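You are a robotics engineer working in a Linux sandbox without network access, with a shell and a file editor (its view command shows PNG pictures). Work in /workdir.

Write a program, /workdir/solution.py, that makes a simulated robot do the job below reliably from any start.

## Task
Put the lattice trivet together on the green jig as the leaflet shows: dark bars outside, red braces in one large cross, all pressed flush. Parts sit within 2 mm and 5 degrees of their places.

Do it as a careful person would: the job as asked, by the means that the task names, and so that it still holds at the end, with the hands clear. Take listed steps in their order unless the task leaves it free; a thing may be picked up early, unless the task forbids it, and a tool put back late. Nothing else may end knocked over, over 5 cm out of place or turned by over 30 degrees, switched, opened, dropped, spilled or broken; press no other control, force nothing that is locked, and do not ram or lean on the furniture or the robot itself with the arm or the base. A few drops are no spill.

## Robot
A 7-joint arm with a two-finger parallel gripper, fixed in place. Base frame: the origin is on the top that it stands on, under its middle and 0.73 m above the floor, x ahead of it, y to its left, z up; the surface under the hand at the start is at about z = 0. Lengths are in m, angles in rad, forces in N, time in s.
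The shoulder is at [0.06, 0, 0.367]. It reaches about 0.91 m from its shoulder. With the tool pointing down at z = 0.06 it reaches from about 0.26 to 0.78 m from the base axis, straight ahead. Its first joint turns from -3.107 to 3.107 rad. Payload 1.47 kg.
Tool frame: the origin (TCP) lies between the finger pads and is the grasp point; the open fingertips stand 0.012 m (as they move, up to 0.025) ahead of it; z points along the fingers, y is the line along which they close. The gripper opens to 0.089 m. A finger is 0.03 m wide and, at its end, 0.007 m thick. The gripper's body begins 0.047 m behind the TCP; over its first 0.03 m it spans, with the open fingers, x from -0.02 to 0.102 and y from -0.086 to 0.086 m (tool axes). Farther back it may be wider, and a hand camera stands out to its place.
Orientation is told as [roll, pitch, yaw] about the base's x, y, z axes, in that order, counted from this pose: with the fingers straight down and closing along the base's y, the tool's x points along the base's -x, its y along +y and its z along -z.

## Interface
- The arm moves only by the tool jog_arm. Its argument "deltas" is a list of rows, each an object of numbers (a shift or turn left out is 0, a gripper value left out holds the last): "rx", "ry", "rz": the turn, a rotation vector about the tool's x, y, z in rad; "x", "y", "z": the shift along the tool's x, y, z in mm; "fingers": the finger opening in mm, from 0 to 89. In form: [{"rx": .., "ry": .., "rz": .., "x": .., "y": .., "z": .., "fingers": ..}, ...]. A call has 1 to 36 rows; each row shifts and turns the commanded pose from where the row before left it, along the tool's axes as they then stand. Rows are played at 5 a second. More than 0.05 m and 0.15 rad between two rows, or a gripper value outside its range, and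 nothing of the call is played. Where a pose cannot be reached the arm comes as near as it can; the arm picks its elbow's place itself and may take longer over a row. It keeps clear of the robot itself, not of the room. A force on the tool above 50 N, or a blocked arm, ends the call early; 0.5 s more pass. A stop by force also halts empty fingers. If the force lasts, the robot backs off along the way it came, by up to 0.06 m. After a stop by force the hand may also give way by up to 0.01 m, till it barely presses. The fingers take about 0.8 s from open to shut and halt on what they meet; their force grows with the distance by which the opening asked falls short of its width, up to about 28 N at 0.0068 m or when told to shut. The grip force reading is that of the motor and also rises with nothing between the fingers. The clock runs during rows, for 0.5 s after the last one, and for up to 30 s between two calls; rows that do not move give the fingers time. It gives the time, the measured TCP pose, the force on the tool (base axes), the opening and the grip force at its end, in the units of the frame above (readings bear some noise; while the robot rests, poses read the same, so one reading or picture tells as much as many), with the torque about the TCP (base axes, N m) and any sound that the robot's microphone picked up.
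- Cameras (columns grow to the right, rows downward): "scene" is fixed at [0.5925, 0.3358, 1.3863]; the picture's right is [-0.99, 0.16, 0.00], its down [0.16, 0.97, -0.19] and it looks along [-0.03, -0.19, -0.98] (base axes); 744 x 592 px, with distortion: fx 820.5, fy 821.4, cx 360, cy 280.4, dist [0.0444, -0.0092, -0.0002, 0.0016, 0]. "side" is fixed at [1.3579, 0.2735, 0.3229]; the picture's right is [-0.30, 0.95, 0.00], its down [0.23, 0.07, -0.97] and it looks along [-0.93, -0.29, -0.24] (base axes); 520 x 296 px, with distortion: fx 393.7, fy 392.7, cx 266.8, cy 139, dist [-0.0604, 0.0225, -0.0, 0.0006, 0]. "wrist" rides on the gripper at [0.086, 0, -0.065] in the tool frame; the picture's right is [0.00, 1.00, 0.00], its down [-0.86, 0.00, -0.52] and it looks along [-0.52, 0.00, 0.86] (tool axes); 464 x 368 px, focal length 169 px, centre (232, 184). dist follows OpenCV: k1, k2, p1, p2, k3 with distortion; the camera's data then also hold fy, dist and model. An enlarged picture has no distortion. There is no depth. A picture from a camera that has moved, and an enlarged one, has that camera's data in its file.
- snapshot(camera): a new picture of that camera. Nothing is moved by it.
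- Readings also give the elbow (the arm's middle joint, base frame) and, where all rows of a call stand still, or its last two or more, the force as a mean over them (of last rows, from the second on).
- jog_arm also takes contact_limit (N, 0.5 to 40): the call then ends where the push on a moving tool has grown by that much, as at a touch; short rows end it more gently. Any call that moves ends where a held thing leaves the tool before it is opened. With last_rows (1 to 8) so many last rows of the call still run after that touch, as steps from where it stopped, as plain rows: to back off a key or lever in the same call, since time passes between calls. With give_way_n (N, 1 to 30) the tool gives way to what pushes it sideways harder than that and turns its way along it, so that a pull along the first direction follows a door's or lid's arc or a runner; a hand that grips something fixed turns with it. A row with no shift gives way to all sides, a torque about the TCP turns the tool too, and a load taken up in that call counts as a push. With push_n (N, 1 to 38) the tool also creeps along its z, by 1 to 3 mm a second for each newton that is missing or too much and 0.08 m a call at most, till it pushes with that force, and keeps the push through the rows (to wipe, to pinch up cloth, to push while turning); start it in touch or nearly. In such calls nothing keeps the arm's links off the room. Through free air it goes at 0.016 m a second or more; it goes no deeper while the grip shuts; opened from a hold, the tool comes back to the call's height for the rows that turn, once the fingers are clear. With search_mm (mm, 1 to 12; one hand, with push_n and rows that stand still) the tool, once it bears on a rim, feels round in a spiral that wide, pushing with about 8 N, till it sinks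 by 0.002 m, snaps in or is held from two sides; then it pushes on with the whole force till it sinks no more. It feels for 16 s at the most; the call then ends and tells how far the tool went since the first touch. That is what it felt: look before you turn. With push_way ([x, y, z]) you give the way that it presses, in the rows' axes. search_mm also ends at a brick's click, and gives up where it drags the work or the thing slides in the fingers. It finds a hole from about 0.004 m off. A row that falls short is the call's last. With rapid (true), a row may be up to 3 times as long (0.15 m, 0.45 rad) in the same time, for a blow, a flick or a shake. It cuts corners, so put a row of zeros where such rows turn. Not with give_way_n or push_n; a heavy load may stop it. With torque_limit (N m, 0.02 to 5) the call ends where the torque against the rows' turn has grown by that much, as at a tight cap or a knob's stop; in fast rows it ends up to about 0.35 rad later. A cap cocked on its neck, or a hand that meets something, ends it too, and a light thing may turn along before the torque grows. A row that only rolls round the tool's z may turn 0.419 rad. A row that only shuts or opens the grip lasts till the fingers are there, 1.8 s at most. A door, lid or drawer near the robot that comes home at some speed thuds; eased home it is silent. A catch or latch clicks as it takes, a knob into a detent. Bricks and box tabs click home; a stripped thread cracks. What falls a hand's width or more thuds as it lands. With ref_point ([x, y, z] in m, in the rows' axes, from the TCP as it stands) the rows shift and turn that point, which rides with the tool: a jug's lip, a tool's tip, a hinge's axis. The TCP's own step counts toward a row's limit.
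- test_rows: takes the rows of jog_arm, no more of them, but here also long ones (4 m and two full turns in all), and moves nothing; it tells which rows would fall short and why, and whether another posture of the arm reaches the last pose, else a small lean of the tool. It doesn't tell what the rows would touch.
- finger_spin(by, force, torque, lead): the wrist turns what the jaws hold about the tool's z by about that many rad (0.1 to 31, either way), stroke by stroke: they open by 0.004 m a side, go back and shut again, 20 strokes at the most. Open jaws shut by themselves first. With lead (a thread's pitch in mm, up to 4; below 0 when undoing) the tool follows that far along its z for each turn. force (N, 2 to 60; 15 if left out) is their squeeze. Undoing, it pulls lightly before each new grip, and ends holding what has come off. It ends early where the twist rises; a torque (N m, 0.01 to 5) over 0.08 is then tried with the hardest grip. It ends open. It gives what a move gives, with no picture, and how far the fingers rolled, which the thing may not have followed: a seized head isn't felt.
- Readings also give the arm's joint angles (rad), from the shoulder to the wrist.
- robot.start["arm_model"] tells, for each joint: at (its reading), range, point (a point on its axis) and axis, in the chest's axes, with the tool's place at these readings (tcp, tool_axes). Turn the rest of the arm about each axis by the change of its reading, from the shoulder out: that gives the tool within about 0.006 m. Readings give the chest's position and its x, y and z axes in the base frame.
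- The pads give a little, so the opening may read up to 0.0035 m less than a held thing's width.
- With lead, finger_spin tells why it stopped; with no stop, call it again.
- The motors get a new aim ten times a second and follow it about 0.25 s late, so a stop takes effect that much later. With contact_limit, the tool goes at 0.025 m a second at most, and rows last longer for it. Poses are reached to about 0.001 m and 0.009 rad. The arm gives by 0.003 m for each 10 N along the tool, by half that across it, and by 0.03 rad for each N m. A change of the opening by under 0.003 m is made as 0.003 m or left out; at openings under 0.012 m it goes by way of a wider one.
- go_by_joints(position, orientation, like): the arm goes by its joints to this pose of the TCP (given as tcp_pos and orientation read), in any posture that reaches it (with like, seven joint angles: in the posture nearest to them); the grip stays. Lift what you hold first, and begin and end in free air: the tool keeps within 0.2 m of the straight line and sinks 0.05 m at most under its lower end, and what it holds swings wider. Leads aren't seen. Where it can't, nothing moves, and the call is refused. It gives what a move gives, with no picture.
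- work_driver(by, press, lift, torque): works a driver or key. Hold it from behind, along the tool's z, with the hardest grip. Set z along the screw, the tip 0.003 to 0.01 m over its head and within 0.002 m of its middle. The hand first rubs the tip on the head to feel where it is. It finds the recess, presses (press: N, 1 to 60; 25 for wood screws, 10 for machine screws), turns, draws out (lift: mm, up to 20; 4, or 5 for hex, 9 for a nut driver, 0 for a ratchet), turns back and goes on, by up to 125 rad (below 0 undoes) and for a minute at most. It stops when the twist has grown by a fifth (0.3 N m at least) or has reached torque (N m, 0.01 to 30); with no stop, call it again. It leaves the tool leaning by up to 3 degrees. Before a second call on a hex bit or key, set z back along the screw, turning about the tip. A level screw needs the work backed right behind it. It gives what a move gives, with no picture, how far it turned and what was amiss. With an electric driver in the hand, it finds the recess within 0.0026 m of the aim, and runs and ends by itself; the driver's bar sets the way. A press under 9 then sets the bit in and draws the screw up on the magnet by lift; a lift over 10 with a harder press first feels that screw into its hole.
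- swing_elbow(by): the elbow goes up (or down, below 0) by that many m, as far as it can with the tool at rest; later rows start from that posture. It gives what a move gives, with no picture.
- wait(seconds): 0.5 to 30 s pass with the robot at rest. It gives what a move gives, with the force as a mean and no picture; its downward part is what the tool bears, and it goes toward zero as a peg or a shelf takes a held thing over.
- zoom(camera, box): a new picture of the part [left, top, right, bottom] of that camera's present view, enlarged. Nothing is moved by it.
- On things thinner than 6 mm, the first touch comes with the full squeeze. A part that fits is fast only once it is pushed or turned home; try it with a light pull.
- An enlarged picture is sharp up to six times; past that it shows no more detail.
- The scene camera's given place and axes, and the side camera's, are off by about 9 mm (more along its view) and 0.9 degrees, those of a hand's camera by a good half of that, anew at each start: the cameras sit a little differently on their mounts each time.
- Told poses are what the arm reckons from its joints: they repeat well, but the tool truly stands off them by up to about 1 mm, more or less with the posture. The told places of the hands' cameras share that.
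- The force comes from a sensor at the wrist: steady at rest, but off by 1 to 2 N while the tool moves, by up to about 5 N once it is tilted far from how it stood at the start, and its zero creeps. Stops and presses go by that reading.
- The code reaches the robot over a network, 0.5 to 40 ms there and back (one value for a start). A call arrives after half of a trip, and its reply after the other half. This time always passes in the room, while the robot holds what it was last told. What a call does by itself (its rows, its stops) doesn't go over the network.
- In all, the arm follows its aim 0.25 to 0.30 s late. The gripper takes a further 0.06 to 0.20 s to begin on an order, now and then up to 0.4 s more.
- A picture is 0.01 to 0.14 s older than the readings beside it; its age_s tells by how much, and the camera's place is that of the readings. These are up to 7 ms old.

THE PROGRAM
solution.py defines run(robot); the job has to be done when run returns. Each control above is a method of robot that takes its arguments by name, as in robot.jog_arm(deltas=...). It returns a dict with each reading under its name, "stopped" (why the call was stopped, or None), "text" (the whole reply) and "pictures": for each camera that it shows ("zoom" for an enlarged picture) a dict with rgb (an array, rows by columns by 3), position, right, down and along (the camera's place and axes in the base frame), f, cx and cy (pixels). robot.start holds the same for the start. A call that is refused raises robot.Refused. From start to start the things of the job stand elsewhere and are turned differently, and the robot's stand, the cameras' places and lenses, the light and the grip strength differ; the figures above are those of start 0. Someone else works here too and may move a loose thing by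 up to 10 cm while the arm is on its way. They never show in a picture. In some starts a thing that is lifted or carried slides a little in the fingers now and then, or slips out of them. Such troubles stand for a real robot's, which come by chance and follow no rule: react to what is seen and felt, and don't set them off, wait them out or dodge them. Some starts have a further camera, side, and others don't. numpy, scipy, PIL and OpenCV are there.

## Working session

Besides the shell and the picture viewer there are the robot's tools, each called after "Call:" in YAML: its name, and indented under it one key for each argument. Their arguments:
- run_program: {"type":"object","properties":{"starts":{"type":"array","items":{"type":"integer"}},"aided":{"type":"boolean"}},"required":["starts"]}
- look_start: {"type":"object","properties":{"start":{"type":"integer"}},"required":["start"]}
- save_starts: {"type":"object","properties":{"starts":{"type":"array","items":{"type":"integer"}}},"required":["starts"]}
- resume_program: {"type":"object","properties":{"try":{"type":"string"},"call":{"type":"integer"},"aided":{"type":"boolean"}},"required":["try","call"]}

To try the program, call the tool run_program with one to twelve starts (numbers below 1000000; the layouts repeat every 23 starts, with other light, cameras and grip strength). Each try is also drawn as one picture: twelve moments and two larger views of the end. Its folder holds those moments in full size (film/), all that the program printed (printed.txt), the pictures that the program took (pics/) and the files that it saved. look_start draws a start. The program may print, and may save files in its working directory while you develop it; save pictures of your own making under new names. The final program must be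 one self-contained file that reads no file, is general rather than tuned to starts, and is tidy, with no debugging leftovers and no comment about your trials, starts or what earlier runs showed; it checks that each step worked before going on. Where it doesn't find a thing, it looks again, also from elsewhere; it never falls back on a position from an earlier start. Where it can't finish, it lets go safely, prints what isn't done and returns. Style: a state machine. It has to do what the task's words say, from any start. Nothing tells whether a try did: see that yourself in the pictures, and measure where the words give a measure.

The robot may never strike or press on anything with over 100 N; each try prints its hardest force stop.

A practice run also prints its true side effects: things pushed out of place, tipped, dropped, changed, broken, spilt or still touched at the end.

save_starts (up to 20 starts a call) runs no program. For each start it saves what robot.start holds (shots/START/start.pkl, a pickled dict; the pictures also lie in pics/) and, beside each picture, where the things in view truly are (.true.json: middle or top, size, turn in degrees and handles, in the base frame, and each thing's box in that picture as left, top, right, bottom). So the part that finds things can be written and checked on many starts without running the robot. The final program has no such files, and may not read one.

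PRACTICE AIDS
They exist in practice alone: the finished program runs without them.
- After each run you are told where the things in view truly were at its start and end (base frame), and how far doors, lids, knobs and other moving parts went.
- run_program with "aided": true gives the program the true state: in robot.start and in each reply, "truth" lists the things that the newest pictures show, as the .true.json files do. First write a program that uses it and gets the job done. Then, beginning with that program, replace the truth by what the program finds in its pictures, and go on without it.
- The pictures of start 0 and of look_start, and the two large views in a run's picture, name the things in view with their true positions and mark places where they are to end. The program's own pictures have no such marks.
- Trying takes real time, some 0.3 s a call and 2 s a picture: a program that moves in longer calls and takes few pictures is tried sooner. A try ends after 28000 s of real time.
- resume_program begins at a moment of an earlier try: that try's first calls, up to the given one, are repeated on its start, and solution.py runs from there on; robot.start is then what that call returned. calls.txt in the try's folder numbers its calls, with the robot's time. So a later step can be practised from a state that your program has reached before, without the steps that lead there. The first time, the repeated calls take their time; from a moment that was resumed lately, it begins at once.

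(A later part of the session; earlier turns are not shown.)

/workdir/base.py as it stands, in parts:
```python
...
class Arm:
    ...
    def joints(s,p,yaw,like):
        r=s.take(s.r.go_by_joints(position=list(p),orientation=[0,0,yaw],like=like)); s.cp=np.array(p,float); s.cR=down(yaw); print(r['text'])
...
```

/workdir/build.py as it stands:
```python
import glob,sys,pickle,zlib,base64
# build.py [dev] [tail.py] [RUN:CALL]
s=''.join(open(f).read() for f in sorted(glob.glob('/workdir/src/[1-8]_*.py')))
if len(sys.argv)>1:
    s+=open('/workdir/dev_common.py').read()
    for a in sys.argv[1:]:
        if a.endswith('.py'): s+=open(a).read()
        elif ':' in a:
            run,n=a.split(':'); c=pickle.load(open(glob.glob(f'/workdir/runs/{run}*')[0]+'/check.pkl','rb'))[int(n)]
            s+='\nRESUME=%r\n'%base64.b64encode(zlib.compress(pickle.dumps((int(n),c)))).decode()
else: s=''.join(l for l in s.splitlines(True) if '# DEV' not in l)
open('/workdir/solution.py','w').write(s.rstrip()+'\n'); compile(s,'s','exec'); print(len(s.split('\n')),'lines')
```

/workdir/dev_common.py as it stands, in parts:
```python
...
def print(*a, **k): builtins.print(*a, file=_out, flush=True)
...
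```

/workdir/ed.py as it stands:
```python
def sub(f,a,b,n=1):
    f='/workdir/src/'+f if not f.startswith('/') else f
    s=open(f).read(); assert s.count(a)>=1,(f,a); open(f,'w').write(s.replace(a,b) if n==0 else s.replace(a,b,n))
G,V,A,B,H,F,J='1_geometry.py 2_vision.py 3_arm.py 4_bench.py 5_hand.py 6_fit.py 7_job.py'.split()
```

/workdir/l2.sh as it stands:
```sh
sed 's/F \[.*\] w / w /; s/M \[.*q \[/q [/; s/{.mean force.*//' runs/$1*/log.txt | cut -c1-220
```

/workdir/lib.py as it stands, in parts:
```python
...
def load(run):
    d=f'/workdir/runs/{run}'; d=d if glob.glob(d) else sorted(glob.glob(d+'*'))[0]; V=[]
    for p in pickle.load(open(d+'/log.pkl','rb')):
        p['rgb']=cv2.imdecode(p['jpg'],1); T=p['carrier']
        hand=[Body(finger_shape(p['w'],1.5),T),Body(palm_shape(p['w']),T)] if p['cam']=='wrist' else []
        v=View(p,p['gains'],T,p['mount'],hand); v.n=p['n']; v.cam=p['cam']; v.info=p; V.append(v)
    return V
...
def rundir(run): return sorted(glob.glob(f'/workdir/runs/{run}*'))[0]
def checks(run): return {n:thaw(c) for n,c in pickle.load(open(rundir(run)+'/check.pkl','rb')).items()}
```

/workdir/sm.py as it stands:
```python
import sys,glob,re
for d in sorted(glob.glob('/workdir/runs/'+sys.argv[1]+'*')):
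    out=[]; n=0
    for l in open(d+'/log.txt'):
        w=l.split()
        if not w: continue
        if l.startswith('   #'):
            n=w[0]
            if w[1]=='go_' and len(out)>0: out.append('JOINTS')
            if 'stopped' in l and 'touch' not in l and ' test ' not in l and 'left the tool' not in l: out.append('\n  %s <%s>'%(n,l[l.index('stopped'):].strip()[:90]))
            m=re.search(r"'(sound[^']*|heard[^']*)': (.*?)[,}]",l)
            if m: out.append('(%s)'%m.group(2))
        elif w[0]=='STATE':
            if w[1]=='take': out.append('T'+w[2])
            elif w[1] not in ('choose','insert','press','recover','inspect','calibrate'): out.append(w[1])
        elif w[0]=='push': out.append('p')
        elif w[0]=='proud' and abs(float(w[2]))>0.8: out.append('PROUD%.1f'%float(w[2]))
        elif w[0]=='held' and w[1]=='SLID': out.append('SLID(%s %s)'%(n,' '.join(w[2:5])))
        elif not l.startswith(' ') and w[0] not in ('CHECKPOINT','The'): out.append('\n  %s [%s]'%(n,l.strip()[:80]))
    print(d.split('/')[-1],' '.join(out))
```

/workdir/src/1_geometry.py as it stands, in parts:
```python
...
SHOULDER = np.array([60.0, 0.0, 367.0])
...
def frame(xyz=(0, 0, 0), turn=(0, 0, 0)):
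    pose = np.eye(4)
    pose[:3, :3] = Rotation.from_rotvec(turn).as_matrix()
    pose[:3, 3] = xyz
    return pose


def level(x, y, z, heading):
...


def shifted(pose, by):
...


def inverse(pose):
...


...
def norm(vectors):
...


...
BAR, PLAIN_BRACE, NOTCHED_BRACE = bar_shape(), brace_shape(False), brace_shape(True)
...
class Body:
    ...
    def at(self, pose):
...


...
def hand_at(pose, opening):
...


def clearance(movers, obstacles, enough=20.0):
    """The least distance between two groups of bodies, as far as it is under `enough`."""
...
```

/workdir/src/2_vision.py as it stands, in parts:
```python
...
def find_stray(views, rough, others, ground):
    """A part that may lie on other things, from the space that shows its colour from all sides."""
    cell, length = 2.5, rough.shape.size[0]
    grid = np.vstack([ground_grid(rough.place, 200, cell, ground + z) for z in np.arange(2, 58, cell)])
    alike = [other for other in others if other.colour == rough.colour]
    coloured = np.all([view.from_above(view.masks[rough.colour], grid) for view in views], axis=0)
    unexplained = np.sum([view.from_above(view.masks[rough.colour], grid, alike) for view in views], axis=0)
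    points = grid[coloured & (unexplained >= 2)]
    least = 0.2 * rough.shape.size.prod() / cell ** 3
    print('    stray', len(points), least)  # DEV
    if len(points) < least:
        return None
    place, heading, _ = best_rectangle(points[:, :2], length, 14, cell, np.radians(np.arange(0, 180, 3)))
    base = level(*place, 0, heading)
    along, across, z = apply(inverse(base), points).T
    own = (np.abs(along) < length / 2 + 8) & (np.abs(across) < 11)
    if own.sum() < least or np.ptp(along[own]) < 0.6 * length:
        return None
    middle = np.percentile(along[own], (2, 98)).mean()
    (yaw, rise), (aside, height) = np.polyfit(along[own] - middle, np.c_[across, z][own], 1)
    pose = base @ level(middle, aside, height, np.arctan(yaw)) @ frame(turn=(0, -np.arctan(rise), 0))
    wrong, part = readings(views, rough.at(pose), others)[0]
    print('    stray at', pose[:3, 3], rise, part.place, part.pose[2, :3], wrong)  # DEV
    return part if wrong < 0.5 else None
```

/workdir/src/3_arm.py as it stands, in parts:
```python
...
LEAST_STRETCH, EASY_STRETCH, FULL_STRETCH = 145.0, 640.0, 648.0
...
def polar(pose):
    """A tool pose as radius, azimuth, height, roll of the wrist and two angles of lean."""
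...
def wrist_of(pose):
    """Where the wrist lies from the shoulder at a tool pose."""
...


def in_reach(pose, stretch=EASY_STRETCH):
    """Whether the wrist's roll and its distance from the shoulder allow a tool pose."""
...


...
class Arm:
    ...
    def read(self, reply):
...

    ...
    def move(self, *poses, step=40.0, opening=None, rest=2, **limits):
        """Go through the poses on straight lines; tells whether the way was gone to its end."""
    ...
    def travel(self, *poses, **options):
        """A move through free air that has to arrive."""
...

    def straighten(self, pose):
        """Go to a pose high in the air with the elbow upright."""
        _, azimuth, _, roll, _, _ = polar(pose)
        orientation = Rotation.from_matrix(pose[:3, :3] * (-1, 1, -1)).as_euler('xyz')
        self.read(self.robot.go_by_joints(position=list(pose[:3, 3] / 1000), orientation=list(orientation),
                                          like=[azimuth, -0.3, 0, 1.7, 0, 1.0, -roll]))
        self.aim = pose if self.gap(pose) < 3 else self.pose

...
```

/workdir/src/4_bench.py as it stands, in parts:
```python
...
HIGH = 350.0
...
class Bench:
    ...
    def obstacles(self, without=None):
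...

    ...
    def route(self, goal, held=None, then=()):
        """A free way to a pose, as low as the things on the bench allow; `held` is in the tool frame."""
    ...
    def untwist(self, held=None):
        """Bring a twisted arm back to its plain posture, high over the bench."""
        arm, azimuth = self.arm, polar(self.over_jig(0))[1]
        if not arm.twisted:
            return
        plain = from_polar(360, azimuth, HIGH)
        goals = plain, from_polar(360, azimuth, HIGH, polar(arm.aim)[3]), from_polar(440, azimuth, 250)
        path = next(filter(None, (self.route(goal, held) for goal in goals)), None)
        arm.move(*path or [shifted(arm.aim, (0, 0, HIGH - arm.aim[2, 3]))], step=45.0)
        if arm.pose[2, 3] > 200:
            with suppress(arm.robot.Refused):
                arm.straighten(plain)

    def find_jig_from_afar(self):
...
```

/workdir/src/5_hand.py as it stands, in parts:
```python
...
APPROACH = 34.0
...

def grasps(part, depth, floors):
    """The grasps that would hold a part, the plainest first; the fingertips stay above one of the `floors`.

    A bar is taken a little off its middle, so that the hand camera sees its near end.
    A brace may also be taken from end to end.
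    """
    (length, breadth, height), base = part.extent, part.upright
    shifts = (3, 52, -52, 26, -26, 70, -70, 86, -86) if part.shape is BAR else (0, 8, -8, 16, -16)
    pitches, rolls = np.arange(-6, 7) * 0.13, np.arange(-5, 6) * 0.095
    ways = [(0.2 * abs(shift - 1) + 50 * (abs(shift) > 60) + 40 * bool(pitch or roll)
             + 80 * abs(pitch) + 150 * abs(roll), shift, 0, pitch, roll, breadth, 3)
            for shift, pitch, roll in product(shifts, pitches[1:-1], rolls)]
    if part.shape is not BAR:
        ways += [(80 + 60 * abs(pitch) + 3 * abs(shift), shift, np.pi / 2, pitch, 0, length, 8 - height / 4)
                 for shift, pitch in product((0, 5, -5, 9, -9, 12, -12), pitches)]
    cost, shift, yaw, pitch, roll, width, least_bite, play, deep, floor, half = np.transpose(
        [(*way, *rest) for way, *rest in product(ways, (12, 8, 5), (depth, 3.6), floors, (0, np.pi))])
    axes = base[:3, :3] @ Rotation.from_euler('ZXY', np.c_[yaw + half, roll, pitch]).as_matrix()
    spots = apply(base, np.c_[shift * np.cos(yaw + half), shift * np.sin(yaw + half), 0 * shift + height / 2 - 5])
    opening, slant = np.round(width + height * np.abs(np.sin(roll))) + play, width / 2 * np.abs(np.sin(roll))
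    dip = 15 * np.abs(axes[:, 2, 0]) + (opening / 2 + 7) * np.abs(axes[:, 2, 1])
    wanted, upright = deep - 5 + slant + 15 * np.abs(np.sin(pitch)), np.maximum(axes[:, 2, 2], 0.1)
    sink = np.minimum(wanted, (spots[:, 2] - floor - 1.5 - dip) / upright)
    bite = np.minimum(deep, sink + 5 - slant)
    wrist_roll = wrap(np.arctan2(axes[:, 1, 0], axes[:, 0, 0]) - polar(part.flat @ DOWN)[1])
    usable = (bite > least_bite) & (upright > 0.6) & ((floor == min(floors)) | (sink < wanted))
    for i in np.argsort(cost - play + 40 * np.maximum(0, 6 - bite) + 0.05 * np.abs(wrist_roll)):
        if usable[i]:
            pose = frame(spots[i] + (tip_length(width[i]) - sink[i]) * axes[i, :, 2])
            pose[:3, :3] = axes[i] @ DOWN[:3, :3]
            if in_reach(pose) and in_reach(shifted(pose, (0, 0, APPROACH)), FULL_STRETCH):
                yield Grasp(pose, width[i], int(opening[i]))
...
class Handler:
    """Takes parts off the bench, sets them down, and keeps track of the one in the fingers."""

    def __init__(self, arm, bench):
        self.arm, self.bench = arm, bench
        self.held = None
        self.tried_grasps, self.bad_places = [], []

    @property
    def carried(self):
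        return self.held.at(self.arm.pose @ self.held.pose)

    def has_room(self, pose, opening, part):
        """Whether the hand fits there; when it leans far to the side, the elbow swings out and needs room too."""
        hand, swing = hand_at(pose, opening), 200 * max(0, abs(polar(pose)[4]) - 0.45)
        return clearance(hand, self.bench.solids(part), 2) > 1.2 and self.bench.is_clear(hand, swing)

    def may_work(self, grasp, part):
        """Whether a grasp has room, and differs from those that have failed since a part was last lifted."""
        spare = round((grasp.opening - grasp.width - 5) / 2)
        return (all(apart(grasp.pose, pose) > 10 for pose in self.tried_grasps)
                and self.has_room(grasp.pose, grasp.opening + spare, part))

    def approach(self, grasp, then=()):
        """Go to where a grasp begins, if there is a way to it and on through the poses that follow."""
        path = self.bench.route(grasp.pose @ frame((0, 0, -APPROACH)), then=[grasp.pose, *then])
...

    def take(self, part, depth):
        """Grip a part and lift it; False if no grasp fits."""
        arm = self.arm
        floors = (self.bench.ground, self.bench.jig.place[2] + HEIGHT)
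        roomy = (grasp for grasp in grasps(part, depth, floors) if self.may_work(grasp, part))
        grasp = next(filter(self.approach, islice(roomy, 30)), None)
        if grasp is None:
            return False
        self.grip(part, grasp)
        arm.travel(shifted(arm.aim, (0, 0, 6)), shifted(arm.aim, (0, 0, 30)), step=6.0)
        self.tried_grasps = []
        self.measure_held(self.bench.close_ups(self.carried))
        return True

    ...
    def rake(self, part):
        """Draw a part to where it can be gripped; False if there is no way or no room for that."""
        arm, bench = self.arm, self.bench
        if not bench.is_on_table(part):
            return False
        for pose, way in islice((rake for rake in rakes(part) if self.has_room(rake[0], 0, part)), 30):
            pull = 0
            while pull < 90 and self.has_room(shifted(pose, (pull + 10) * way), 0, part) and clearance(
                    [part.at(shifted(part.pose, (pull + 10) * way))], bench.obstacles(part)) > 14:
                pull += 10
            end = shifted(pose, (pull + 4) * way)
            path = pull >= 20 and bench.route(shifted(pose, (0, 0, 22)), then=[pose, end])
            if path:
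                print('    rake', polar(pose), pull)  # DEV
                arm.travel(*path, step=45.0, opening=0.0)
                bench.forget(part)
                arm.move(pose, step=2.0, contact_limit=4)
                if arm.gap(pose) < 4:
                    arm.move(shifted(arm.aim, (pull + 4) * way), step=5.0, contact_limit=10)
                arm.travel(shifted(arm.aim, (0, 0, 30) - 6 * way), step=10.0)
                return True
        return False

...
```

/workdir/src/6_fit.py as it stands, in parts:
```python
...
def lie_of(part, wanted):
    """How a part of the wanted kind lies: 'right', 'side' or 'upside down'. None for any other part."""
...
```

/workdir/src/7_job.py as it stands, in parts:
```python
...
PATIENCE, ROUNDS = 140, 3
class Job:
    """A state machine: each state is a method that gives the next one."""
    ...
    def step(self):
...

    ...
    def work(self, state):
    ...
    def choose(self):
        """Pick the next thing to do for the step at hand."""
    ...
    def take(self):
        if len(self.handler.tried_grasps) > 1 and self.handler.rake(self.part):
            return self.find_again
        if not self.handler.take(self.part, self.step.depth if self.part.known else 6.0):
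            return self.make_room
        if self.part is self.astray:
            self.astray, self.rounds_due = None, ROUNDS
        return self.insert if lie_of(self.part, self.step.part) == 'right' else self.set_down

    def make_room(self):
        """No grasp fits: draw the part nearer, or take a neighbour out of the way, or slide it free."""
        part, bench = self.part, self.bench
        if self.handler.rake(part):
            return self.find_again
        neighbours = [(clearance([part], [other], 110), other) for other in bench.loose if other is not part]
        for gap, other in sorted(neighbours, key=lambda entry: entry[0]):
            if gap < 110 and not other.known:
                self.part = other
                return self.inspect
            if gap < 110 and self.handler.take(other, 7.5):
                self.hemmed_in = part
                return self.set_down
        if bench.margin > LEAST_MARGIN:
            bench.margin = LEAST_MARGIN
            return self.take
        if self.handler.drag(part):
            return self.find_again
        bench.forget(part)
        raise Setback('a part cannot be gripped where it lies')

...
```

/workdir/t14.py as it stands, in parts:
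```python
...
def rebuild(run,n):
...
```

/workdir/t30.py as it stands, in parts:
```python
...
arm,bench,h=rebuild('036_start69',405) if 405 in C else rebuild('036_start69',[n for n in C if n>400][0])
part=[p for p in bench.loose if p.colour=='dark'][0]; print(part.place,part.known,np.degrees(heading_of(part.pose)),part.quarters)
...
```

```bash
cd /workdir && ./l2.sh 036_start69 | awk '/CHECKPOINT 406/{f=1} f' | cut -c1-240 | head -24; cat >> t30.py <<'E'
print('---')
R=[k for k in K if h.has_room(k[0],0,part)]; print(len(R))
for pose,way in R[:30:3]:
    pull=0
    while pull < 90 and h.has_room(shifted(pose, (pull + 10) * way), 0, part) and clearance([part.at(shifted(part.pose, (pull + 10) * way))], bench.obstacles(part)) > 14: pull+=10
    g=shifted(pose,(0,0,22))
    print(polar(pose),pull,in_reach(g,FULL_STRETCH),norm(wrist_of(g)),clearance(hand_at(g,24),bench.furniture[:1],100), bench.route(g) is not None, bench.margin)
E
python3 t30.py | awk '/---/{f=1} f'
```

```text
CHECKPOINT 406
STATE roll_over 5
STATE take 5
STATE make_room 5
STATE take 5
STATE make_room 5
Setback: a part cannot be gripped where it lies.
STATE recover 5
   #407 jog n5  [375.2 267.1 110. ]  w 21.1 q [ 0.4  0.3  0.3  2.5 -0.2  0.4  0.1] t 567.1  
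STATE survey 5
   #409 jog n10  [246.  236.5 350.2]  w 21.1 q [ 0.5 -0.6  0.3  2.5  0.2  1.3 -0.2] t 569.6  
STATE choose 5
CHECKPOINT 413
STATE inspect 5
   #415 jog n10  [192.9  97.3 132.2]  w 23.9 q [ 0.4 -0.3  0.4  3.   0.1  0.8 -0.2] t 572.9  
    id dark [154.9 121.7   6.1] [0.238 0.036 0.12  0.202]
STATE choose 5
CHECKPOINT 418
STATE roll_over 5
STATE take 5
STATE make_room 5
Setback: a part cannot be gripped where it lies.
STATE recover 5
   #419 jog n3  [193.   97.4 132.3]  w 23.9 q [ 0.4 -0.3  0.4  3.   0.1  0.8 -0.2] t 576.5  
---
39
[151.564   0.928  30.051   0.74    0.554   0.506] 90 True 266.3477167042422 -4.191745552806111 False 5.0
[152.628   0.921  28.379  -2.394   0.645   0.598] 90 True 302.59075945299804 -3.777483662805423 False 5.0
[156.703   0.95   27.895   0.837   0.459   0.78 ] 90 True 320.54407914758497 -3.7596065634250806 False 5.0
[175.819   1.037  28.364  -2.511   0.71    0.52 ] 90 True 313.60683293110304 -4.15207719435373 False 5.0
[195.396   1.112  27.87    0.438   0.88    0.212] 90 True 303.0311668621249 -5.992126147460084 False 5.0
[152.628   0.921  28.379   0.747   0.645   0.598] 90 True 302.59075945299804 -3.777483662805423 False 5.0
[147.873   0.896  27.902  -2.488   0.814   0.396] 90 True 292.5688251868665 -3.105369963965039 False 5.0
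[175.819   1.037  28.364   0.631   0.71    0.52 ] 90 True 313.60683293110304 -4.15207719435373 False 5.0
[200.821   1.125  28.348   0.543   0.753   0.455] 90 True 325.46086070039627 -6.478267945411972 False 5.0
[151.564   0.928  30.051  -2.402   0.554   0.506] 90 True 266.3477167042422 -4.191745552806111 False 5.0
```

```bash
cd /workdir && cat > st_grasp.py <<'E'
import glob,re,numpy as np,collections
R=collections.defaultdict(lambda:collections.Counter())
for f in sorted(glob.glob('runs/0[23][0-9]*/log.txt')):
    if int(f[5:8]) in (33,34,35): continue
    L=open(f).read().split('\n'); state=None
    for i,l in enumerate(L):
        if l.startswith('STATE'): state=l.split()[1]
        m=re.match(r'    grasp \[(.*?)\] (\d+) \[(.*?)\]',l)
        if m and state!='roll_over':
            p=np.array(m[1].split(),float); o=int(m[2]); d=np.array(m[3].split(),float); lean=np.hypot(p[4],p[5])
            out='ok'
            for k in L[i+1:]:
                if k.startswith('    grasp') or k.startswith('CHECKPOINT'): break
                if k.startswith('Setback'): out=k[9:32]; break
            kind=('end' if o>50 else 'side', 'lean%.1f'%(round(lean/0.2)*0.2), ('off%d'%(round(abs(d[0])/26)*26)) if o<50 else 'y%d'%(round(abs(d[1])/6)*6))
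            R[kind][out]+=1
for k in sorted(R): print(k,dict(R[k]))
E
python3 st_grasp.py; grep -h -A12 "    rake" runs/0[23][0-9]*/log.txt | grep -c "    rake"
```

```text
('end', 'lean0.0', 'y0') {'the part is not where i': 1}
('end', 'lean0.0', 'y12') {'the fingers met somethi': 1, 'the arm did not arrive ': 1}
('end', 'lean0.2', 'y12') {'the part has slipped ou': 1, 'the fingers did not clo': 1}
('end', 'lean0.2', 'y6') {'the fingers did not clo': 1}
('end', 'lean0.6', 'y12') {'ok': 9, 'the part has slipped ou': 1, 'the fingers did not clo': 1}
('end', 'lean0.6', 'y18') {'the fingers did not clo': 4}
('end', 'lean0.6', 'y24') {'the fingers did not clo': 1}
('side', 'lean0.0', 'off0') {'ok': 700, 'injected.': 138, 'the part has slipped ou': 13, 'the part is not where i': 17, 'the fingers did not clo': 18, 'the part did not go in.': 7, 'the fingers met somethi': 2, 'the corner brace is not': 2, 'the corner brace did no': 1, 'the lower dark bar is n': 1, 'the lower dark bar did ': 1, 'the arm did not arrive ': 1}
('side', 'lean0.0', 'off26') {'ok': 44, 'the fingers met somethi': 2, 'the part has slipped ou': 2, 'the part is not where i': 1}
('side', 'lean0.0', 'off52') {'ok': 29, 'the part is not where i': 2, 'the part has slipped ou': 1}
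('side', 'lean0.0', 'off78') {'ok': 15, 'the part has slipped ou': 1}
('side', 'lean0.2', 'off0') {'ok': 31, 'the fingers met somethi': 3, 'injected.': 2, 'the part has slipped ou': 2, 'there is no free place ': 1, 'the part is not where i': 1}
('side', 'lean0.2', 'off26') {'ok': 24, 'the fingers met somethi': 2, 'the part is not where i': 2, 'the part has slipped ou': 2}
('side', 'lean0.2', 'off52') {'ok': 9, 'the part has slipped ou': 1, 'the part is not where i': 1}
('side', 'lean0.2', 'off78') {'ok': 9, 'the part is not where i': 1, 'the part has slipped ou': 1, 'the place on the bench ': 1}
('side', 'lean0.4', 'off0') {'the fingers did not clo': 3, 'ok': 16, 'the fingers met somethi': 7, 'the part is not where i': 3}
('side', 'lean0.4', 'off104') {'ok': 1, 'the fingers met somethi': 2}
('side', 'lean0.4', 'off26') {'the fingers did not clo': 4, 'ok': 15, 'the fingers met somethi': 1, 'the part has slipped ou': 2, 'the part is not where i': 1}
('side', 'lean0.4', 'off52') {'ok': 3, 'the part has slipped ou': 1}
('side', 'lean0.6', 'off0') {'the fingers did not clo': 3, 'the part is not where i': 2, 'ok': 1}
('side', 'lean0.6', 'off26') {'ok': 7, 'the fingers did not clo': 1, 'the part has slipped ou': 1}
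('side', 'lean0.8', 'off0') {'the part is not where i': 1, 'the fingers did not clo': 1}
14
```

```bash
cd /workdir && cat > st_rake.py <<'E'
import glob,re
for f in sorted(glob.glob('runs/0[123][0-9]*/log.txt')):
    L=open(f).read().split('\n'); lastid=''
    for i,l in enumerate(L):
        if l.startswith('    id'): lastid=l
        if l.startswith('    rake') or l.startswith('    drag'):
            nxt=next((k for k in L[i:] if k.startswith('    id')),'')
            import numpy as np
            def s(k):
                m=re.match(r'    id (\w+) \[(.*?)\] \[(.*?)\]',k)
                if not m: return '-'
                p=np.array(m[2].split(),float); return '%s r%.0f (%.0f,%.0f) h%d'%(m[1],np.hypot(p[0]-60,p[1]),p[0],p[1],np.argmin(np.array(m[3].split(),float)))
            if int(f[5:8])>=23 and 'start79' not in f: print(f[5:16],re.sub(r' +',' ',l)[:62],'|',s(lastid),'->',s(nxt))
E
python3 st_rake.py; grep -n "    grasp" runs/0[23][0-9]*/log.txt -A8 | grep -B8 "did not close" | grep "grasp" | cut -c1-130 | awk '{print}' | sed 's/  */ /g' | tail -42
```

```text
023_start56  drag [535.526 -0.734 50.519 0.005 -0.002 0.35 ] [-12.448 -89. | red r537 (476,-340) h1 -> red r529 (454,-353) h11
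023_start58  rake [820.09 -0.221 34.912 -1.007 0.151 -0.645] 90 | red r532 (408,-403) h2 -> red r808 (845,-194) h3
023_start58  rake [809.842 -0.231 28.79 -0.999 0.157 -0.643] 90 | red r808 (845,-194) h3 -> red r740 (764,-230) h3
028_start48  rake [833.675 -0.502 32.895 -1.502 0.061 -0.878] 60 | light r262 (316,55) h0 -> dark r833 (790,-401) h2
028_start48  rake [832.423 -0.466 33.073 -1.538 0.029 -0.88 ] 60 | dark r833 (790,-401) h2 -> dark r774 (735,-378) h2
028_start51  drag [817.702 -1.016 38.354 0. 0. -0.62 ] [-54.37 71.721 0. ] | red r392 (451,-26) h0 -> red r802 (482,-682) h5
028_start51  rake [805.126 -1.007 28.747 -1.174 0.042 -0.661] 90 | red r802 (482,-682) h5 -> red r725 (405,-637) h5
028_start53  rake [809.404 -0.483 28.21 -1.065 0.113 -0.653] 90 | red r807 (771,-382) h1 -> red r735 (683,-390) h1
032_start69  rake [716.737 -0.049 35.457 -0.362 0.58 -0.22 ] 20 | dark r712 (771,-40) h0 -> dark r704 (760,-71) h0
032_start71  rake [833.393 -0.502 32.789 -1.486 0.074 -0.877] 60 | light r262 (316,53) h0 -> dark r832 (789,-400) h2
032_start71  rake [832.603 -0.502 32.816 -1.485 0.075 -0.877] 60 | dark r832 (789,-400) h2 -> dark r767 (729,-374) h2
036_start74  rake [813.058 -1.02 28.514 -1.027 0.138 -0.648] 90 | red r391 (450,-26) h0 -> red r741 (395,-661) h5
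036_start81  rake [640.408 -2.095 61.621 1.511 -0.334 -0.584] 90 | dark r631 (-256,-546) h3 -> dark r469 (446,266) h0
036_start81  rake [820.114 -0.22 35.37 -1.001 0.155 -0.644] 90 | red r822 (861,-184) h4 -> red r762 (790,-218) h3
036_start81  rake [766.384 -0.285 29.814 -0.843 0.413 -0.463] 90 | red r762 (790,-218) h3 -> red r696 (708,-255) h3
runs/020_start47/log.txt:741: grasp [410.83 -0.82 58.112 -1.344 -0.441 -0.102] 31 [-8. 0. 27.539]
runs/020_start47/log.txt:765: grasp [415.498 -0.836 58.725 -1.836 -0.459 0.125] 30 [-16. 0. 25.539]
runs/020_start47/log.txt:787: grasp [416.018 -0.822 58.981 -1.917 -0.45 0.162] 30 [-16. 0. 26.161]
runs/020_start53/log.txt:548: grasp [549.374 -0.679 58.967 -0.114 0.035 0.307] 30 [ 8. -0. 26.129]
runs/020_start53/log.txt:679: grasp [378.156 -0.718 59.475 -0.084 0.003 0.03 ] 31 [ 0. 0. 27.073]
runs/020_start53/log.txt:701: grasp [377.664 -0.716 59.31 -0.079 0.003 0.037] 31 [-0. 0. 26.964]
runs/020_start53/log.txt:794: grasp [379.577 -0.719 60.36 -0.037 0.001 0.019] 31 [ 0. -0. 26.567]
runs/020_start53/log.txt:816: grasp [374.901 -0.714 57.967 -0.064 0.001 0.01 ] 30 [-0. 0. 25.713]
runs/020_start54/log.txt:932: grasp [498.477 -0.074 60.227 0.885 0.309 -0.253] 31 [16. 0. 26.513]
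runs/020_start54/log.txt:1174: grasp [510.284 0.255 41.766 0.698 -0.385 0.459] 30 [ 0. 0. 25.618]
runs/020_start54/log.txt:1196: grasp [513.085 0.253 42.535 0.644 -0.347 0.463] 31 [-0. 0. 27.325]
runs/020_start55/log.txt:599: grasp [403.457 -0.755 59.165 0.764 -0.027 0.029] 31 [ 0. -0. 27.152]
runs/020_start55/log.txt:621: grasp [405.495 -0.751 59.352 0.757 -0.018 0.019] 31 [ 0. -0. 26.991]
runs/020_start55/log.txt:643: grasp [404.223 -0.752 59.905 0.734 0.002 -0.003] 30 [-0. 0. 26.213]
runs/020_start55/log.txt:665: grasp [404.027 -0.751 60.91 0.759 -0.008 0.009] 30 [ 0. 0. 26.196]
runs/020_start55/log.txt:689: grasp [406.498 -0.752 58.269 0.748 -0.015 0.016] 30 [ 0. -0. 26.344]
runs/020_start55/log.txt:711: grasp [405.105 -0.75 59.603 0.752 0.005 -0.006] 31 [ 0. -0. 26.675]
runs/020_start55/log.txt:733: grasp [406.329 -0.752 58.24 0.766 0.006 -0.006] 30 [-0. 0. 25.765]
runs/020_start55/log.txt:763: grasp [405.209 -0.75 59.631 0.767 0.008 -0.008] 31 [-0. 0. 26.521]
runs/020_start55/log.txt:785: grasp [405.565 -0.75 59.54 0.732 -0.036 0.04 ] 30 [ 0. 0. 26.085]
runs/020_start55/log.txt:809: grasp [406.094 -0.75 59.6 0.745 -0.009 0.01 ] 31 [-0. 0. 26.759]
runs/020_start55/log.txt:831: grasp [405.104 -0.751 59.285 0.766 -0.005 0.005] 31 [ 0. 0. 26.591]
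runs/020_start55/log.txt:854: grasp [406.731 -0.751 60.381 0.765 -0.012 0.012] 31 [ 0. -0. 27.054]
runs/020_start55/log.txt:877: grasp [404.886 -0.753 60.421 0.753 -0.006 0.007] 30 [-0. 0. 26.46]
runs/023_start49/log.txt:918: grasp [520.142 0.233 43.273 0.356 -0.443 -0.163] 29 [16. 9.794 22.218]
runs/023_start49/log.txt:948: grasp [509.674 0.213 46.181 0.274 -0.371 -0.106] 28 [ 0. 9.214 25.609]
runs/028_start48/log.txt:896: grasp [442.73 -0.012 25.543 -0.964 0.088 0.071] 64 [ 0. 6.691 20.22 ]
runs/028_start48/log.txt:1105: grasp [396.595 0.015 38.728 -1.926 -0.811 -0.195] 24 [-8. 12.567 20.438]
runs/028_start51/log.txt:430: grasp [784.754 -1.055 27.889 0.661 0.319 -0.411] 68 [ 0. 18.665 19.851]
runs/028_start51/log.txt:456: grasp [792.87 -1.035 27.884 0.525 0.261 -0.45 ] 68 [ 0. 18.671 19.863]
runs/028_start53/log.txt:1057: grasp [535.184 -0.753 57.917 -0.023 0.462 -0.258] 15 [-16. 13.443 25.991]
runs/028_start53/log.txt:1100: grasp [785.709 -0.511 27.783 0.589 0.289 -0.432] 68 [-0. 14.753 20.059]
runs/032_start69/log.txt:182: grasp [490.854 0.329 32.967 0.062 0.562 0.033] 24 [ 3. -15.674 24.838]
runs/032_start72/log.txt:620: grasp [450.057 0.488 32.618 1.587 1.1 0.018] 43 [ 0. -7.173 26.495]
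runs/032_start72/log.txt:644: grasp [454.889 0.483 32.936 1.583 1.1 0.014] 43 [ 0.004 -7.173 26.476]
runs/036_start69/log.txt:35: grasp [707.198 -0.059 30.893 -0.335 -0. 0. ] 24 [-3. -0.007 22.923]
runs/036_start74/log.txt:543: grasp [784.207 -1.055 27.886 0.66 0.319 -0.411] 68 [-0. 18.737 19.978]
runs/036_start74/log.txt:598: grasp [729.968 -1.115 25.065 0.73 0.087 -0.097] 68 [-0. 14.666 20.328]
runs/036_start79/log.txt:537: grasp [806.971 -0.459 27.53 -0.012 -0.007 -0.52 ] 68 [ 0. 21.787 20.082]
runs/036_start79/log.txt:558: grasp [820.362 -0.465 27.557 0.025 0.017 -0.65 ] 68 [-0. 18.142 20.282]
```

```bash
cd /workdir && cp -r src src_bak7 && python3 - <<'E'
from ed import *
sub(H,"def grasps(part, depth, floors):","def grasps(part, depth, floors, by_ends):")
sub(H,"""    A brace may also be taken from end to end.
""","""    With `by_ends` a brace may also be taken by its pointed ends, which is less sure.
""")
sub(H,"""    if part.shape is not BAR:
        ways += [""","""    if by_ends and part.shape is not BAR:
        ways += [""")
sub(H,"bite = np.minimum(deep, sink + 5 - slant)","bite = np.minimum(deep, sink + 5 - slant - np.abs(shift * np.sin(yaw) * np.tan(pitch)))")
sub(H,"def take(self, part, depth):","def take(self, part, depth, by_ends=False):")
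sub(H,"grasps(part, depth, floors) if","grasps(part, depth, floors, by_ends) if")
sub(H,"path = pull >= 20 and bench.route(shifted(pose, (0, 0, 22)), then=[pose, end])","path = pull >= 20 and bench.route(pose @ frame((0, 0, -APPROACH)), then=[pose, end])")
sub(H,"arm.travel(shifted(arm.aim, (0, 0, 30) - 6 * way), step=10.0)","arm.travel(shifted(arm.aim, -4 * way) @ frame((0, 0, -APPROACH)), step=10.0)")
sub(J,"""        if len(self.handler.tried_grasps) > 1 and self.handler.rake(self.part):
            return self.find_again
        if not self.handler.take(self.part, self.step.depth if self.part.known else 6.0):
            return self.make_room
        if self.part is self.astray:
            self.astray, self.rounds_due = None, ROUNDS
        return self.insert if lie_of(self.part, self.step.part) == 'right' else self.set_down
""","""        \"\"\"Lift the part; where that does not go plainly, rather draw it nearer first.\"\"\"
        handler, part = self.handler, self.part
        depth = self.step.depth if part.known else 6.0
        lifted = len(handler.tried_grasps) < 2 and handler.take(part, depth)
        if not lifted and handler.rake(part):
            return self.find_again
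        if not (lifted or handler.take(part, depth, by_ends=True)):
            return self.make_room
        if part is self.astray:
            self.astray, self.rounds_due = None, ROUNDS
        return self.insert if lie_of(part, self.step.part) == 'right' else self.set_down
""")
sub(J,"""        \"\"\"No grasp fits: draw the part nearer, or take a neighbour out of the way, or slide it free.\"\"\"
        part, bench = self.part, self.bench
        if self.handler.rake(part):
            return self.find_again
""","""        \"\"\"No grasp fits: take a neighbour out of the way, or go closer to the furniture, or slide the part free.\"\"\"
        part, bench = self.part, self.bench
""")
sub(A,"""    @property
    def twisted(self):
        \"\"\"Whether the elbow has swung aside or the wrist has turned over.\"\"\"
        return max(abs(self.joints[2]), abs(self.joints[4])) > 0.9 or self.joints[5] < 0
""","""    @property
    def stretched(self):
        \"\"\"Whether the elbow has gone through its straight posture, from which no straight way leads back.\"\"\"
        return self.joints[3] < 0.15

    @property
    def twisted(self):
        \"\"\"Whether the elbow has swung aside or is stretched, or the wrist has turned over.\"\"\"
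        return max(abs(self.joints[2]), abs(self.joints[4])) > 0.9 or self.joints[5] < 0 or self.stretched
""")
sub(A,"""    def straighten(self, pose):""","""    def raise_at_shoulder(self):
        hinge = level(*SHOULDER, polar(self.pose)[1])
        self.move(*(hinge @ frame(turn=(0, -angle, 0)) @ inverse(hinge) @ self.pose
                    for angle in np.linspace(0, 0.3, 11)))

    def straighten(self, pose):""")
sub(B,"""        path = next(filter(None, (self.route(goal, held) for goal in goals)), None)
        arm.move(*path or [shifted(arm.aim, (0, 0, HIGH - arm.aim[2, 3]))], step=45.0)
""","""        path = next(filter(None, (self.route(goal, held) for goal in goals)), None)
        if arm.stretched and not path:
            arm.raise_at_shoulder()
        else:
            arm.move(*path or [shifted(arm.aim, (0, 0, HIGH - arm.aim[2, 3]))], step=45.0)
""")
sub(V,"""    if own.sum() < least or np.ptp(along[own]) < 0.6 * length:
        return None
""","""    beside = (np.abs(along) < length / 2 + 8) & (np.abs(across) < 40) & ~own
    print('    stray own', own.sum(), beside.sum())  # DEV
    if own.sum() < max(least, beside.sum()) or np.ptp(along[own]) < 0.6 * length:
        return None
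""")
E
cat > t31.py <<'E'
exec(open('t14.py').read().split("if __name__")[0])
import builtins
# own / beside for earlier rescues
for run in ['036_start81','036_start69','036_start72','036_start74','036_start30']+[d.split('/')[-1] for d in sorted(glob.glob('runs/03[12]_*')+glob.glob('runs/028_*'))]:
    L=open(rundir(run)+'/log.txt').read().split('\n'); 
    if not any(l.startswith('    stray at') for l in L): continue
    Vw=load(run); C=checks(run); n=0; out=[]
    for i,l in enumerate(L):
        m=re.match(r'   #(\d+) ',l)
        if m: n=int(m[1])
        if l.startswith('    stray at'):
            col=L[i-1].split()[1]; p=np.array(re.match(r'    stray at \[(.*?)\]',l)[1].split(),float)
            views=[v for v in Vw if v.n<=n+1][-3:]
            arm,bench,h=rebuild(run,max(k for k in C if k<=n))
            rough=Body(PLAIN_BRACE if col=='red' else BAR,frame(p),col)
            others=[bench.jig]+bench.placed+[b for b in bench.loose if norm(b.place-p)>40]
            got=[]; print=lambda *a:got.append(a); readings=lambda *a:[(0,rough)]
            find_stray(views,rough,others,bench.ground); print=builtins.print
            o=[a for a in got if a[0]=='    stray own']
            out.append('%s %.2f'%(col[0],o[0][2]/max(o[0][1],1)) if o else '-')
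    print(run,out)
E
python3 t31.py
```

```text
036_start81 ['d 1.63', 'd 1.84', 'd 0.55', 'd 1.11', 'd 1.36', 'd 1.31', 'd 1.55', 'd 1.98', 'd 2.66', 'd 2.09', 'd 1.75', 'd 1.21']
036_start69 ['l 0.00', 'l 0.00']
036_start72 ['d 0.36', 'd 0.02', 'r 0.00', 'r 0.00']
036_start74 ['d 0.06', 'd 0.00']
036_start30 ['d 0.00', 'd 0.00']
028_start46 ['d 0.00', 'd 0.00']
028_start48 ['r 0.00', 'r 0.00', 'r 0.00', 'r 0.18', 'r 0.00', 'r 0.00', 'r 0.00', 'r 0.00', 'r 0.00', 'r 0.00', 'r 0.00', 'r 0.00', 'r 0.00', 'r 0.00', 'r 0.00', 'r 0.00', 'r 0.00', 'r 0.34', 'r 0.07', 'r 0.34', 'r 0.00', 'r 0.00']
028_start50 ['d 0.00', 'd 0.00', 'l 0.00', 'l 0.00']
028_start51 ['d 0.00', 'd 0.35', 'r 0.00', 'r 0.00', 'r 0.00', 'r 0.00', 'r 0.00', 'r 0.00', 'r 0.00', 'r 0.00', 'r 0.00', 'r 0.01']
028_start52 ['d 0.00', 'd 0.00', 'r 0.00', 'r 0.01', 'r 0.00', 'r 0.00', 'r 0.00', 'r 0.00', 'r 0.00', 'r 0.00']
028_start53 ['d 0.00', 'd 0.00', 'r 0.00', 'r 0.00', 'r 0.01', 'r 0.01', 'r 0.04', 'r 0.10', 'r 0.00', 'r 0.00', 'r 0.00', 'r 0.24', 'r 0.00', 'r 0.00', 'r 0.00', 'r 0.00']
028_start54 ['r 0.00', 'r 0.00', 'r 0.00', 'r 0.02', 'r 0.00', 'r 0.00', 'r 0.00', 'r 0.00', 'r 0.07', 'r 0.50', 'r 0.03', 'r 0.01']
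028_start55 ['r 0.00', 'r 0.00', 'r 0.00', 'r 0.01', 'r 0.00', 'r 0.00']
028_start56 ['d 0.01', 'd 0.00', 'r 0.00', 'r 0.00', 'r 0.00', 'r 0.00', 'r 0.00', 'r 0.00', 'r 0.03', 'r 0.24', 'r 0.00', 'r 0.00']
028_start57 ['r 0.01', 'r 0.00', 'r 0.00', 'r 0.00', 'r 0.00', 'r 0.00', 'r 0.09', 'r 0.23', 'r 0.00', 'r 0.00']
032_start69 ['d 0.00', 'd 0.00', 'd 0.01', 'd 0.01']
032_start72 ['d 0.36', 'd 0.01', 'l 0.00', 'l 0.65']
032_start75 ['r 0.00', 'r 0.00']
032_start78 ['d 0.00', 'd 0.34']
```

```bash
cd /workdir && cat > tail_one.py <<'E'
def main(job, state):
    n = len(job.bench.placed); choose = Job.choose
    Job.choose = lambda self: None if len(self.bench.placed) > n else choose(self)
    job.work(state)
E
python3 build.py dev tail_one.py 036_start69:406
```

```text
2005 lines
```

Call:
resume_program:
  try: "036_start69"
  call: 406

```text
start 69: the program ran to its end; ended at 1098 s after 658 calls; force stops 0; side effects: none; picture: runs/037_start69/film.png
truly, at the start (base frame, m): 
truly, at the end (base frame, m): dark lattice bar middle [0.5, 0.08, 0.02], turned -180.0 degrees; dark lattice bar middle [0.422, 0.002, 0.02], turned -90.0 degrees; pale lattice bar middle [0.5, -0.024, 0.02], turned 0.0 degrees; pale lattice bar middle [0.373, 0.266, 0.008], turned -140.0 degrees; pale lattice bar middle [0.5, 0.028, 0.02], turned 180.0 degrees; pale lattice bar middle [0.419, 0.199, 0.008], turned -151.0 degrees; dark lattice bar middle [0.5, -0.076, 0.02], turned -180.0 degrees; dark lattice bar middle [0.146, 0.122, 0.006], turned -84.0 degrees; corner brace middle [0.698, -0.187, 0.008], turned 98.0 degrees; corner brace middle [0.824, -0.213, 0.008], turned -54.0 degrees; corner brace middle [0.614, 0.167, 0.008], turned -15.0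 degrees; corner brace middle [0.539, -0.171, 0.008], turned 54.0 degrees; notched centre brace middle [0.376, -0.145, 0.008], turned 142.0 degrees; notched centre brace middle [0.242, -0.211, 0.008], turned -160.0 degrees
placed 5 real 686 cpu 49 calls 1064 pics 191 t 1098
```

```bash
cd /workdir; ./l2.sh 037 | cut -c1-200 | head -70; python3 sm.py 037 | cut -c1-200 | head -30
```

```text
   #407 wai n0 {'seconds': 0.5} [374.7 267.2  70.5]  w 21.1 q [ 0.4  0.4  0.2  2.4 -0.3  0.3  0.2] t 563.6  
STATE survey 5
   #409 jog n11  [245.8 236.6 349.9]  w 21.1 q [ 0.5 -0.6  0.3  2.5  0.2  1.3 -0.2] t 566.4  
STATE <lambda> 5
CHECKPOINT 413
STATE roll_over 5
STATE take 5
    rake [152.628   0.921  28.379   0.747   0.645   0.598] 90
   #415 jog n19  [178.1 125.2  49.5]  w 0.0 q [ 0.4  0.5  0.   2.6  0.3  1.  -1.5] t 572.1  
   #416 jog n19 {'contact_limit': 4} [156.6 123.6  32.4]  w 0.0 q [ 0.5  0.5  0.   2.6  0.4  0.9 -1.5] t 575.8 stopped in row 16: touch 
   #417 jog n6  [178.9 125.   54. ]  w 0.0 q [ 0.5  0.5  0.   2.6  0.3  1.  -1.5] t 577.6  
STATE find_again 5
STATE survey 5
   #419 jog n31  [ 288.2 -192.1  349.7]  w 0.0 q [-0.4 -0.6 -0.2  2.5 -0.2  1.2  0.1] t 584.4  
STATE <lambda> 5
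CHECKPOINT 423
STATE inspect 5
   #425 jog n18  [175.1 204.4 100.5]  w 23.9 q [ 0.2  0.1  0.8  2.7 -0.   0.7  1.7] t 589.2  
    id dark [154.7 121.9   6. ] [0.229 0.035 0.111 0.194]
STATE <lambda> 5
CHECKPOINT 428
STATE roll_over 5
STATE take 5
    rake [152.599   0.923  28.291   0.745   0.646   0.597] 90
   #430 jog n29  [178.2 124.4  50.5]  w 0.0 q [-0.4  0.7  0.7  2.6 -0.3  0.9 -1. ] t 597.1  
   #431 jog n19 {'contact_limit': 4} [156.1 121.9  32.3]  w 0.0 q [-0.4  0.7  0.7  2.6 -0.3  0.9 -1. ] t 600.9 stopped in row 16: touch 
   #432 jog n6  [177.7 124.6  54. ]  w 0.0 q [-0.4  0.7  0.7  2.6 -0.3  1.  -1. ] t 602.7  
STATE find_again 5
STATE survey 5
   #434 jog n23  [336.4 119.3 349.8]  w 0.0 q [-0.3 -0.7  0.5  2.5  0.3  1.3 -0.3] t 608.1  
STATE <lambda> 5
CHECKPOINT 438
STATE search 5
   #440 jog n9  [347.3 -86.6 350.5]  w 0.0 q [-0.6 -0.6  0.2  2.5  0.1  1.2 -0.1] t 611.1  
STATE <lambda> 5
CHECKPOINT 444
STATE inspect 5
   #446 jog n15  [176.7 160.  102. ]  w 23.9 q [-0.5 -0.3  1.6  2.8  0.5  0.8  1.3] t 615.4  
    id dark [154.3 122.3   6. ] [0.247 0.036 0.126 0.213]
STATE <lambda> 5
   #451 jog n15  [420.8   2.5 350.7]  w 23.9 q [-0.5 -0.4  0.4  2.3  0.2  1.2 -0.2] t 619.9  
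   #452 go_ n0  [420.1   1.5 350. ]  w 23.9 q [ 0.  -0.4 -0.   2.4  0.   1.2 -0. ] t 621.2  
CHECKPOINT 452
STATE roll_over 5
STATE take 5
    rake [152.563   0.927  28.36    0.741   0.65    0.593] 90
   #454 jog n26  [177.5 124.6  49.7]  w 0.0 q [ 0.4  0.5  0.1  2.6  0.3  0.9 -1.5] t 627.5  
   #455 jog n20 {'contact_limit': 4} [156.3 122.4  32.4]  w 0.0 q [ 0.4  0.5  0.1  2.6  0.3  0.9 -1.5] t 631.4 stopped in row 17: touch 
   #456 jog n6  [178.9 124.7  54. ]  w 0.0 q [ 0.3  0.5  0.1  2.6  0.3  1.  -1.5] t 633.1  
STATE find_again 5
STATE survey 5
   #458 jog n19  [245.7 235.6 350.1]  w 0.0 q [ 0.4 -0.7  0.4  2.5  0.2  1.3 -0.2] t 637.5  
STATE <lambda> 5
CHECKPOINT 462
STATE inspect 5
   #464 jog n19  [176.8 159.5 101.4]  w 23.9 q [-0.1 -0.   1.1  2.9  0.1  0.7  1.6] t 642.5  
    id dark [153.9 122.5   6. ] [0.248 0.035 0.128 0.212]
STATE <lambda> 5
   #469 jog n15  [420.1   1.2 349.9]  w 23.9 q [-0.2 -0.4  0.2  2.4  0.1  1.2 -0.1] t 647.1  
   #470 go_ n0  [420.1   1.2 349.7]  w 23.9 q [-0.  -0.4  0.   2.4  0.   1.2 -0. ] t 648.2  
CHECKPOINT 470
STATE roll_over 5
STATE take 5
    rake [152.474   0.93   28.337   0.739   0.651   0.592] 90
   #472 jog n26  [177.5 124.5  49.6]  w 0.0 q [ 0.4  0.5  0.1  2.6  0.3  0.9 -1.5] t 654.5  
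   #473 jog n20 {'contact_limit': 4} [155.9 122.9  32.5]  w 0.0 q [ 0.4  0.5  0.1  2.6  0.3  0.9 -1.5] t 658.4 stopped in row 17: touch 
   #474 jog n6  [178.2 124.7  53.6]  w 0.0 q [ 0.4  0.5  0.1  2.6  0.3  1.  -1.5] t 660.2  
STATE find_again 5
STATE survey 5
   #476 jog n31  [ 291.2 -192.4  350.4]  w 0.0 q [-0.5 -0.6 -0.2  2.5 -0.1  1.2  0.1] t 667.0  
037_start69 survey <lambda> roll_over T5 find_again survey <lambda> <lambda> roll_over T5 find_again survey <lambda> search <lambda> <lambda> JOINTS roll_over T5 find_again survey <lambda> <lambda> JO
  #1058 [Not done: upper dark bar, upper light bar, upper light bar, lower middle brace, ] 
  #1064 [placed 5 real 686 cpu 49 calls 1064 pics 191 t 1098]
```

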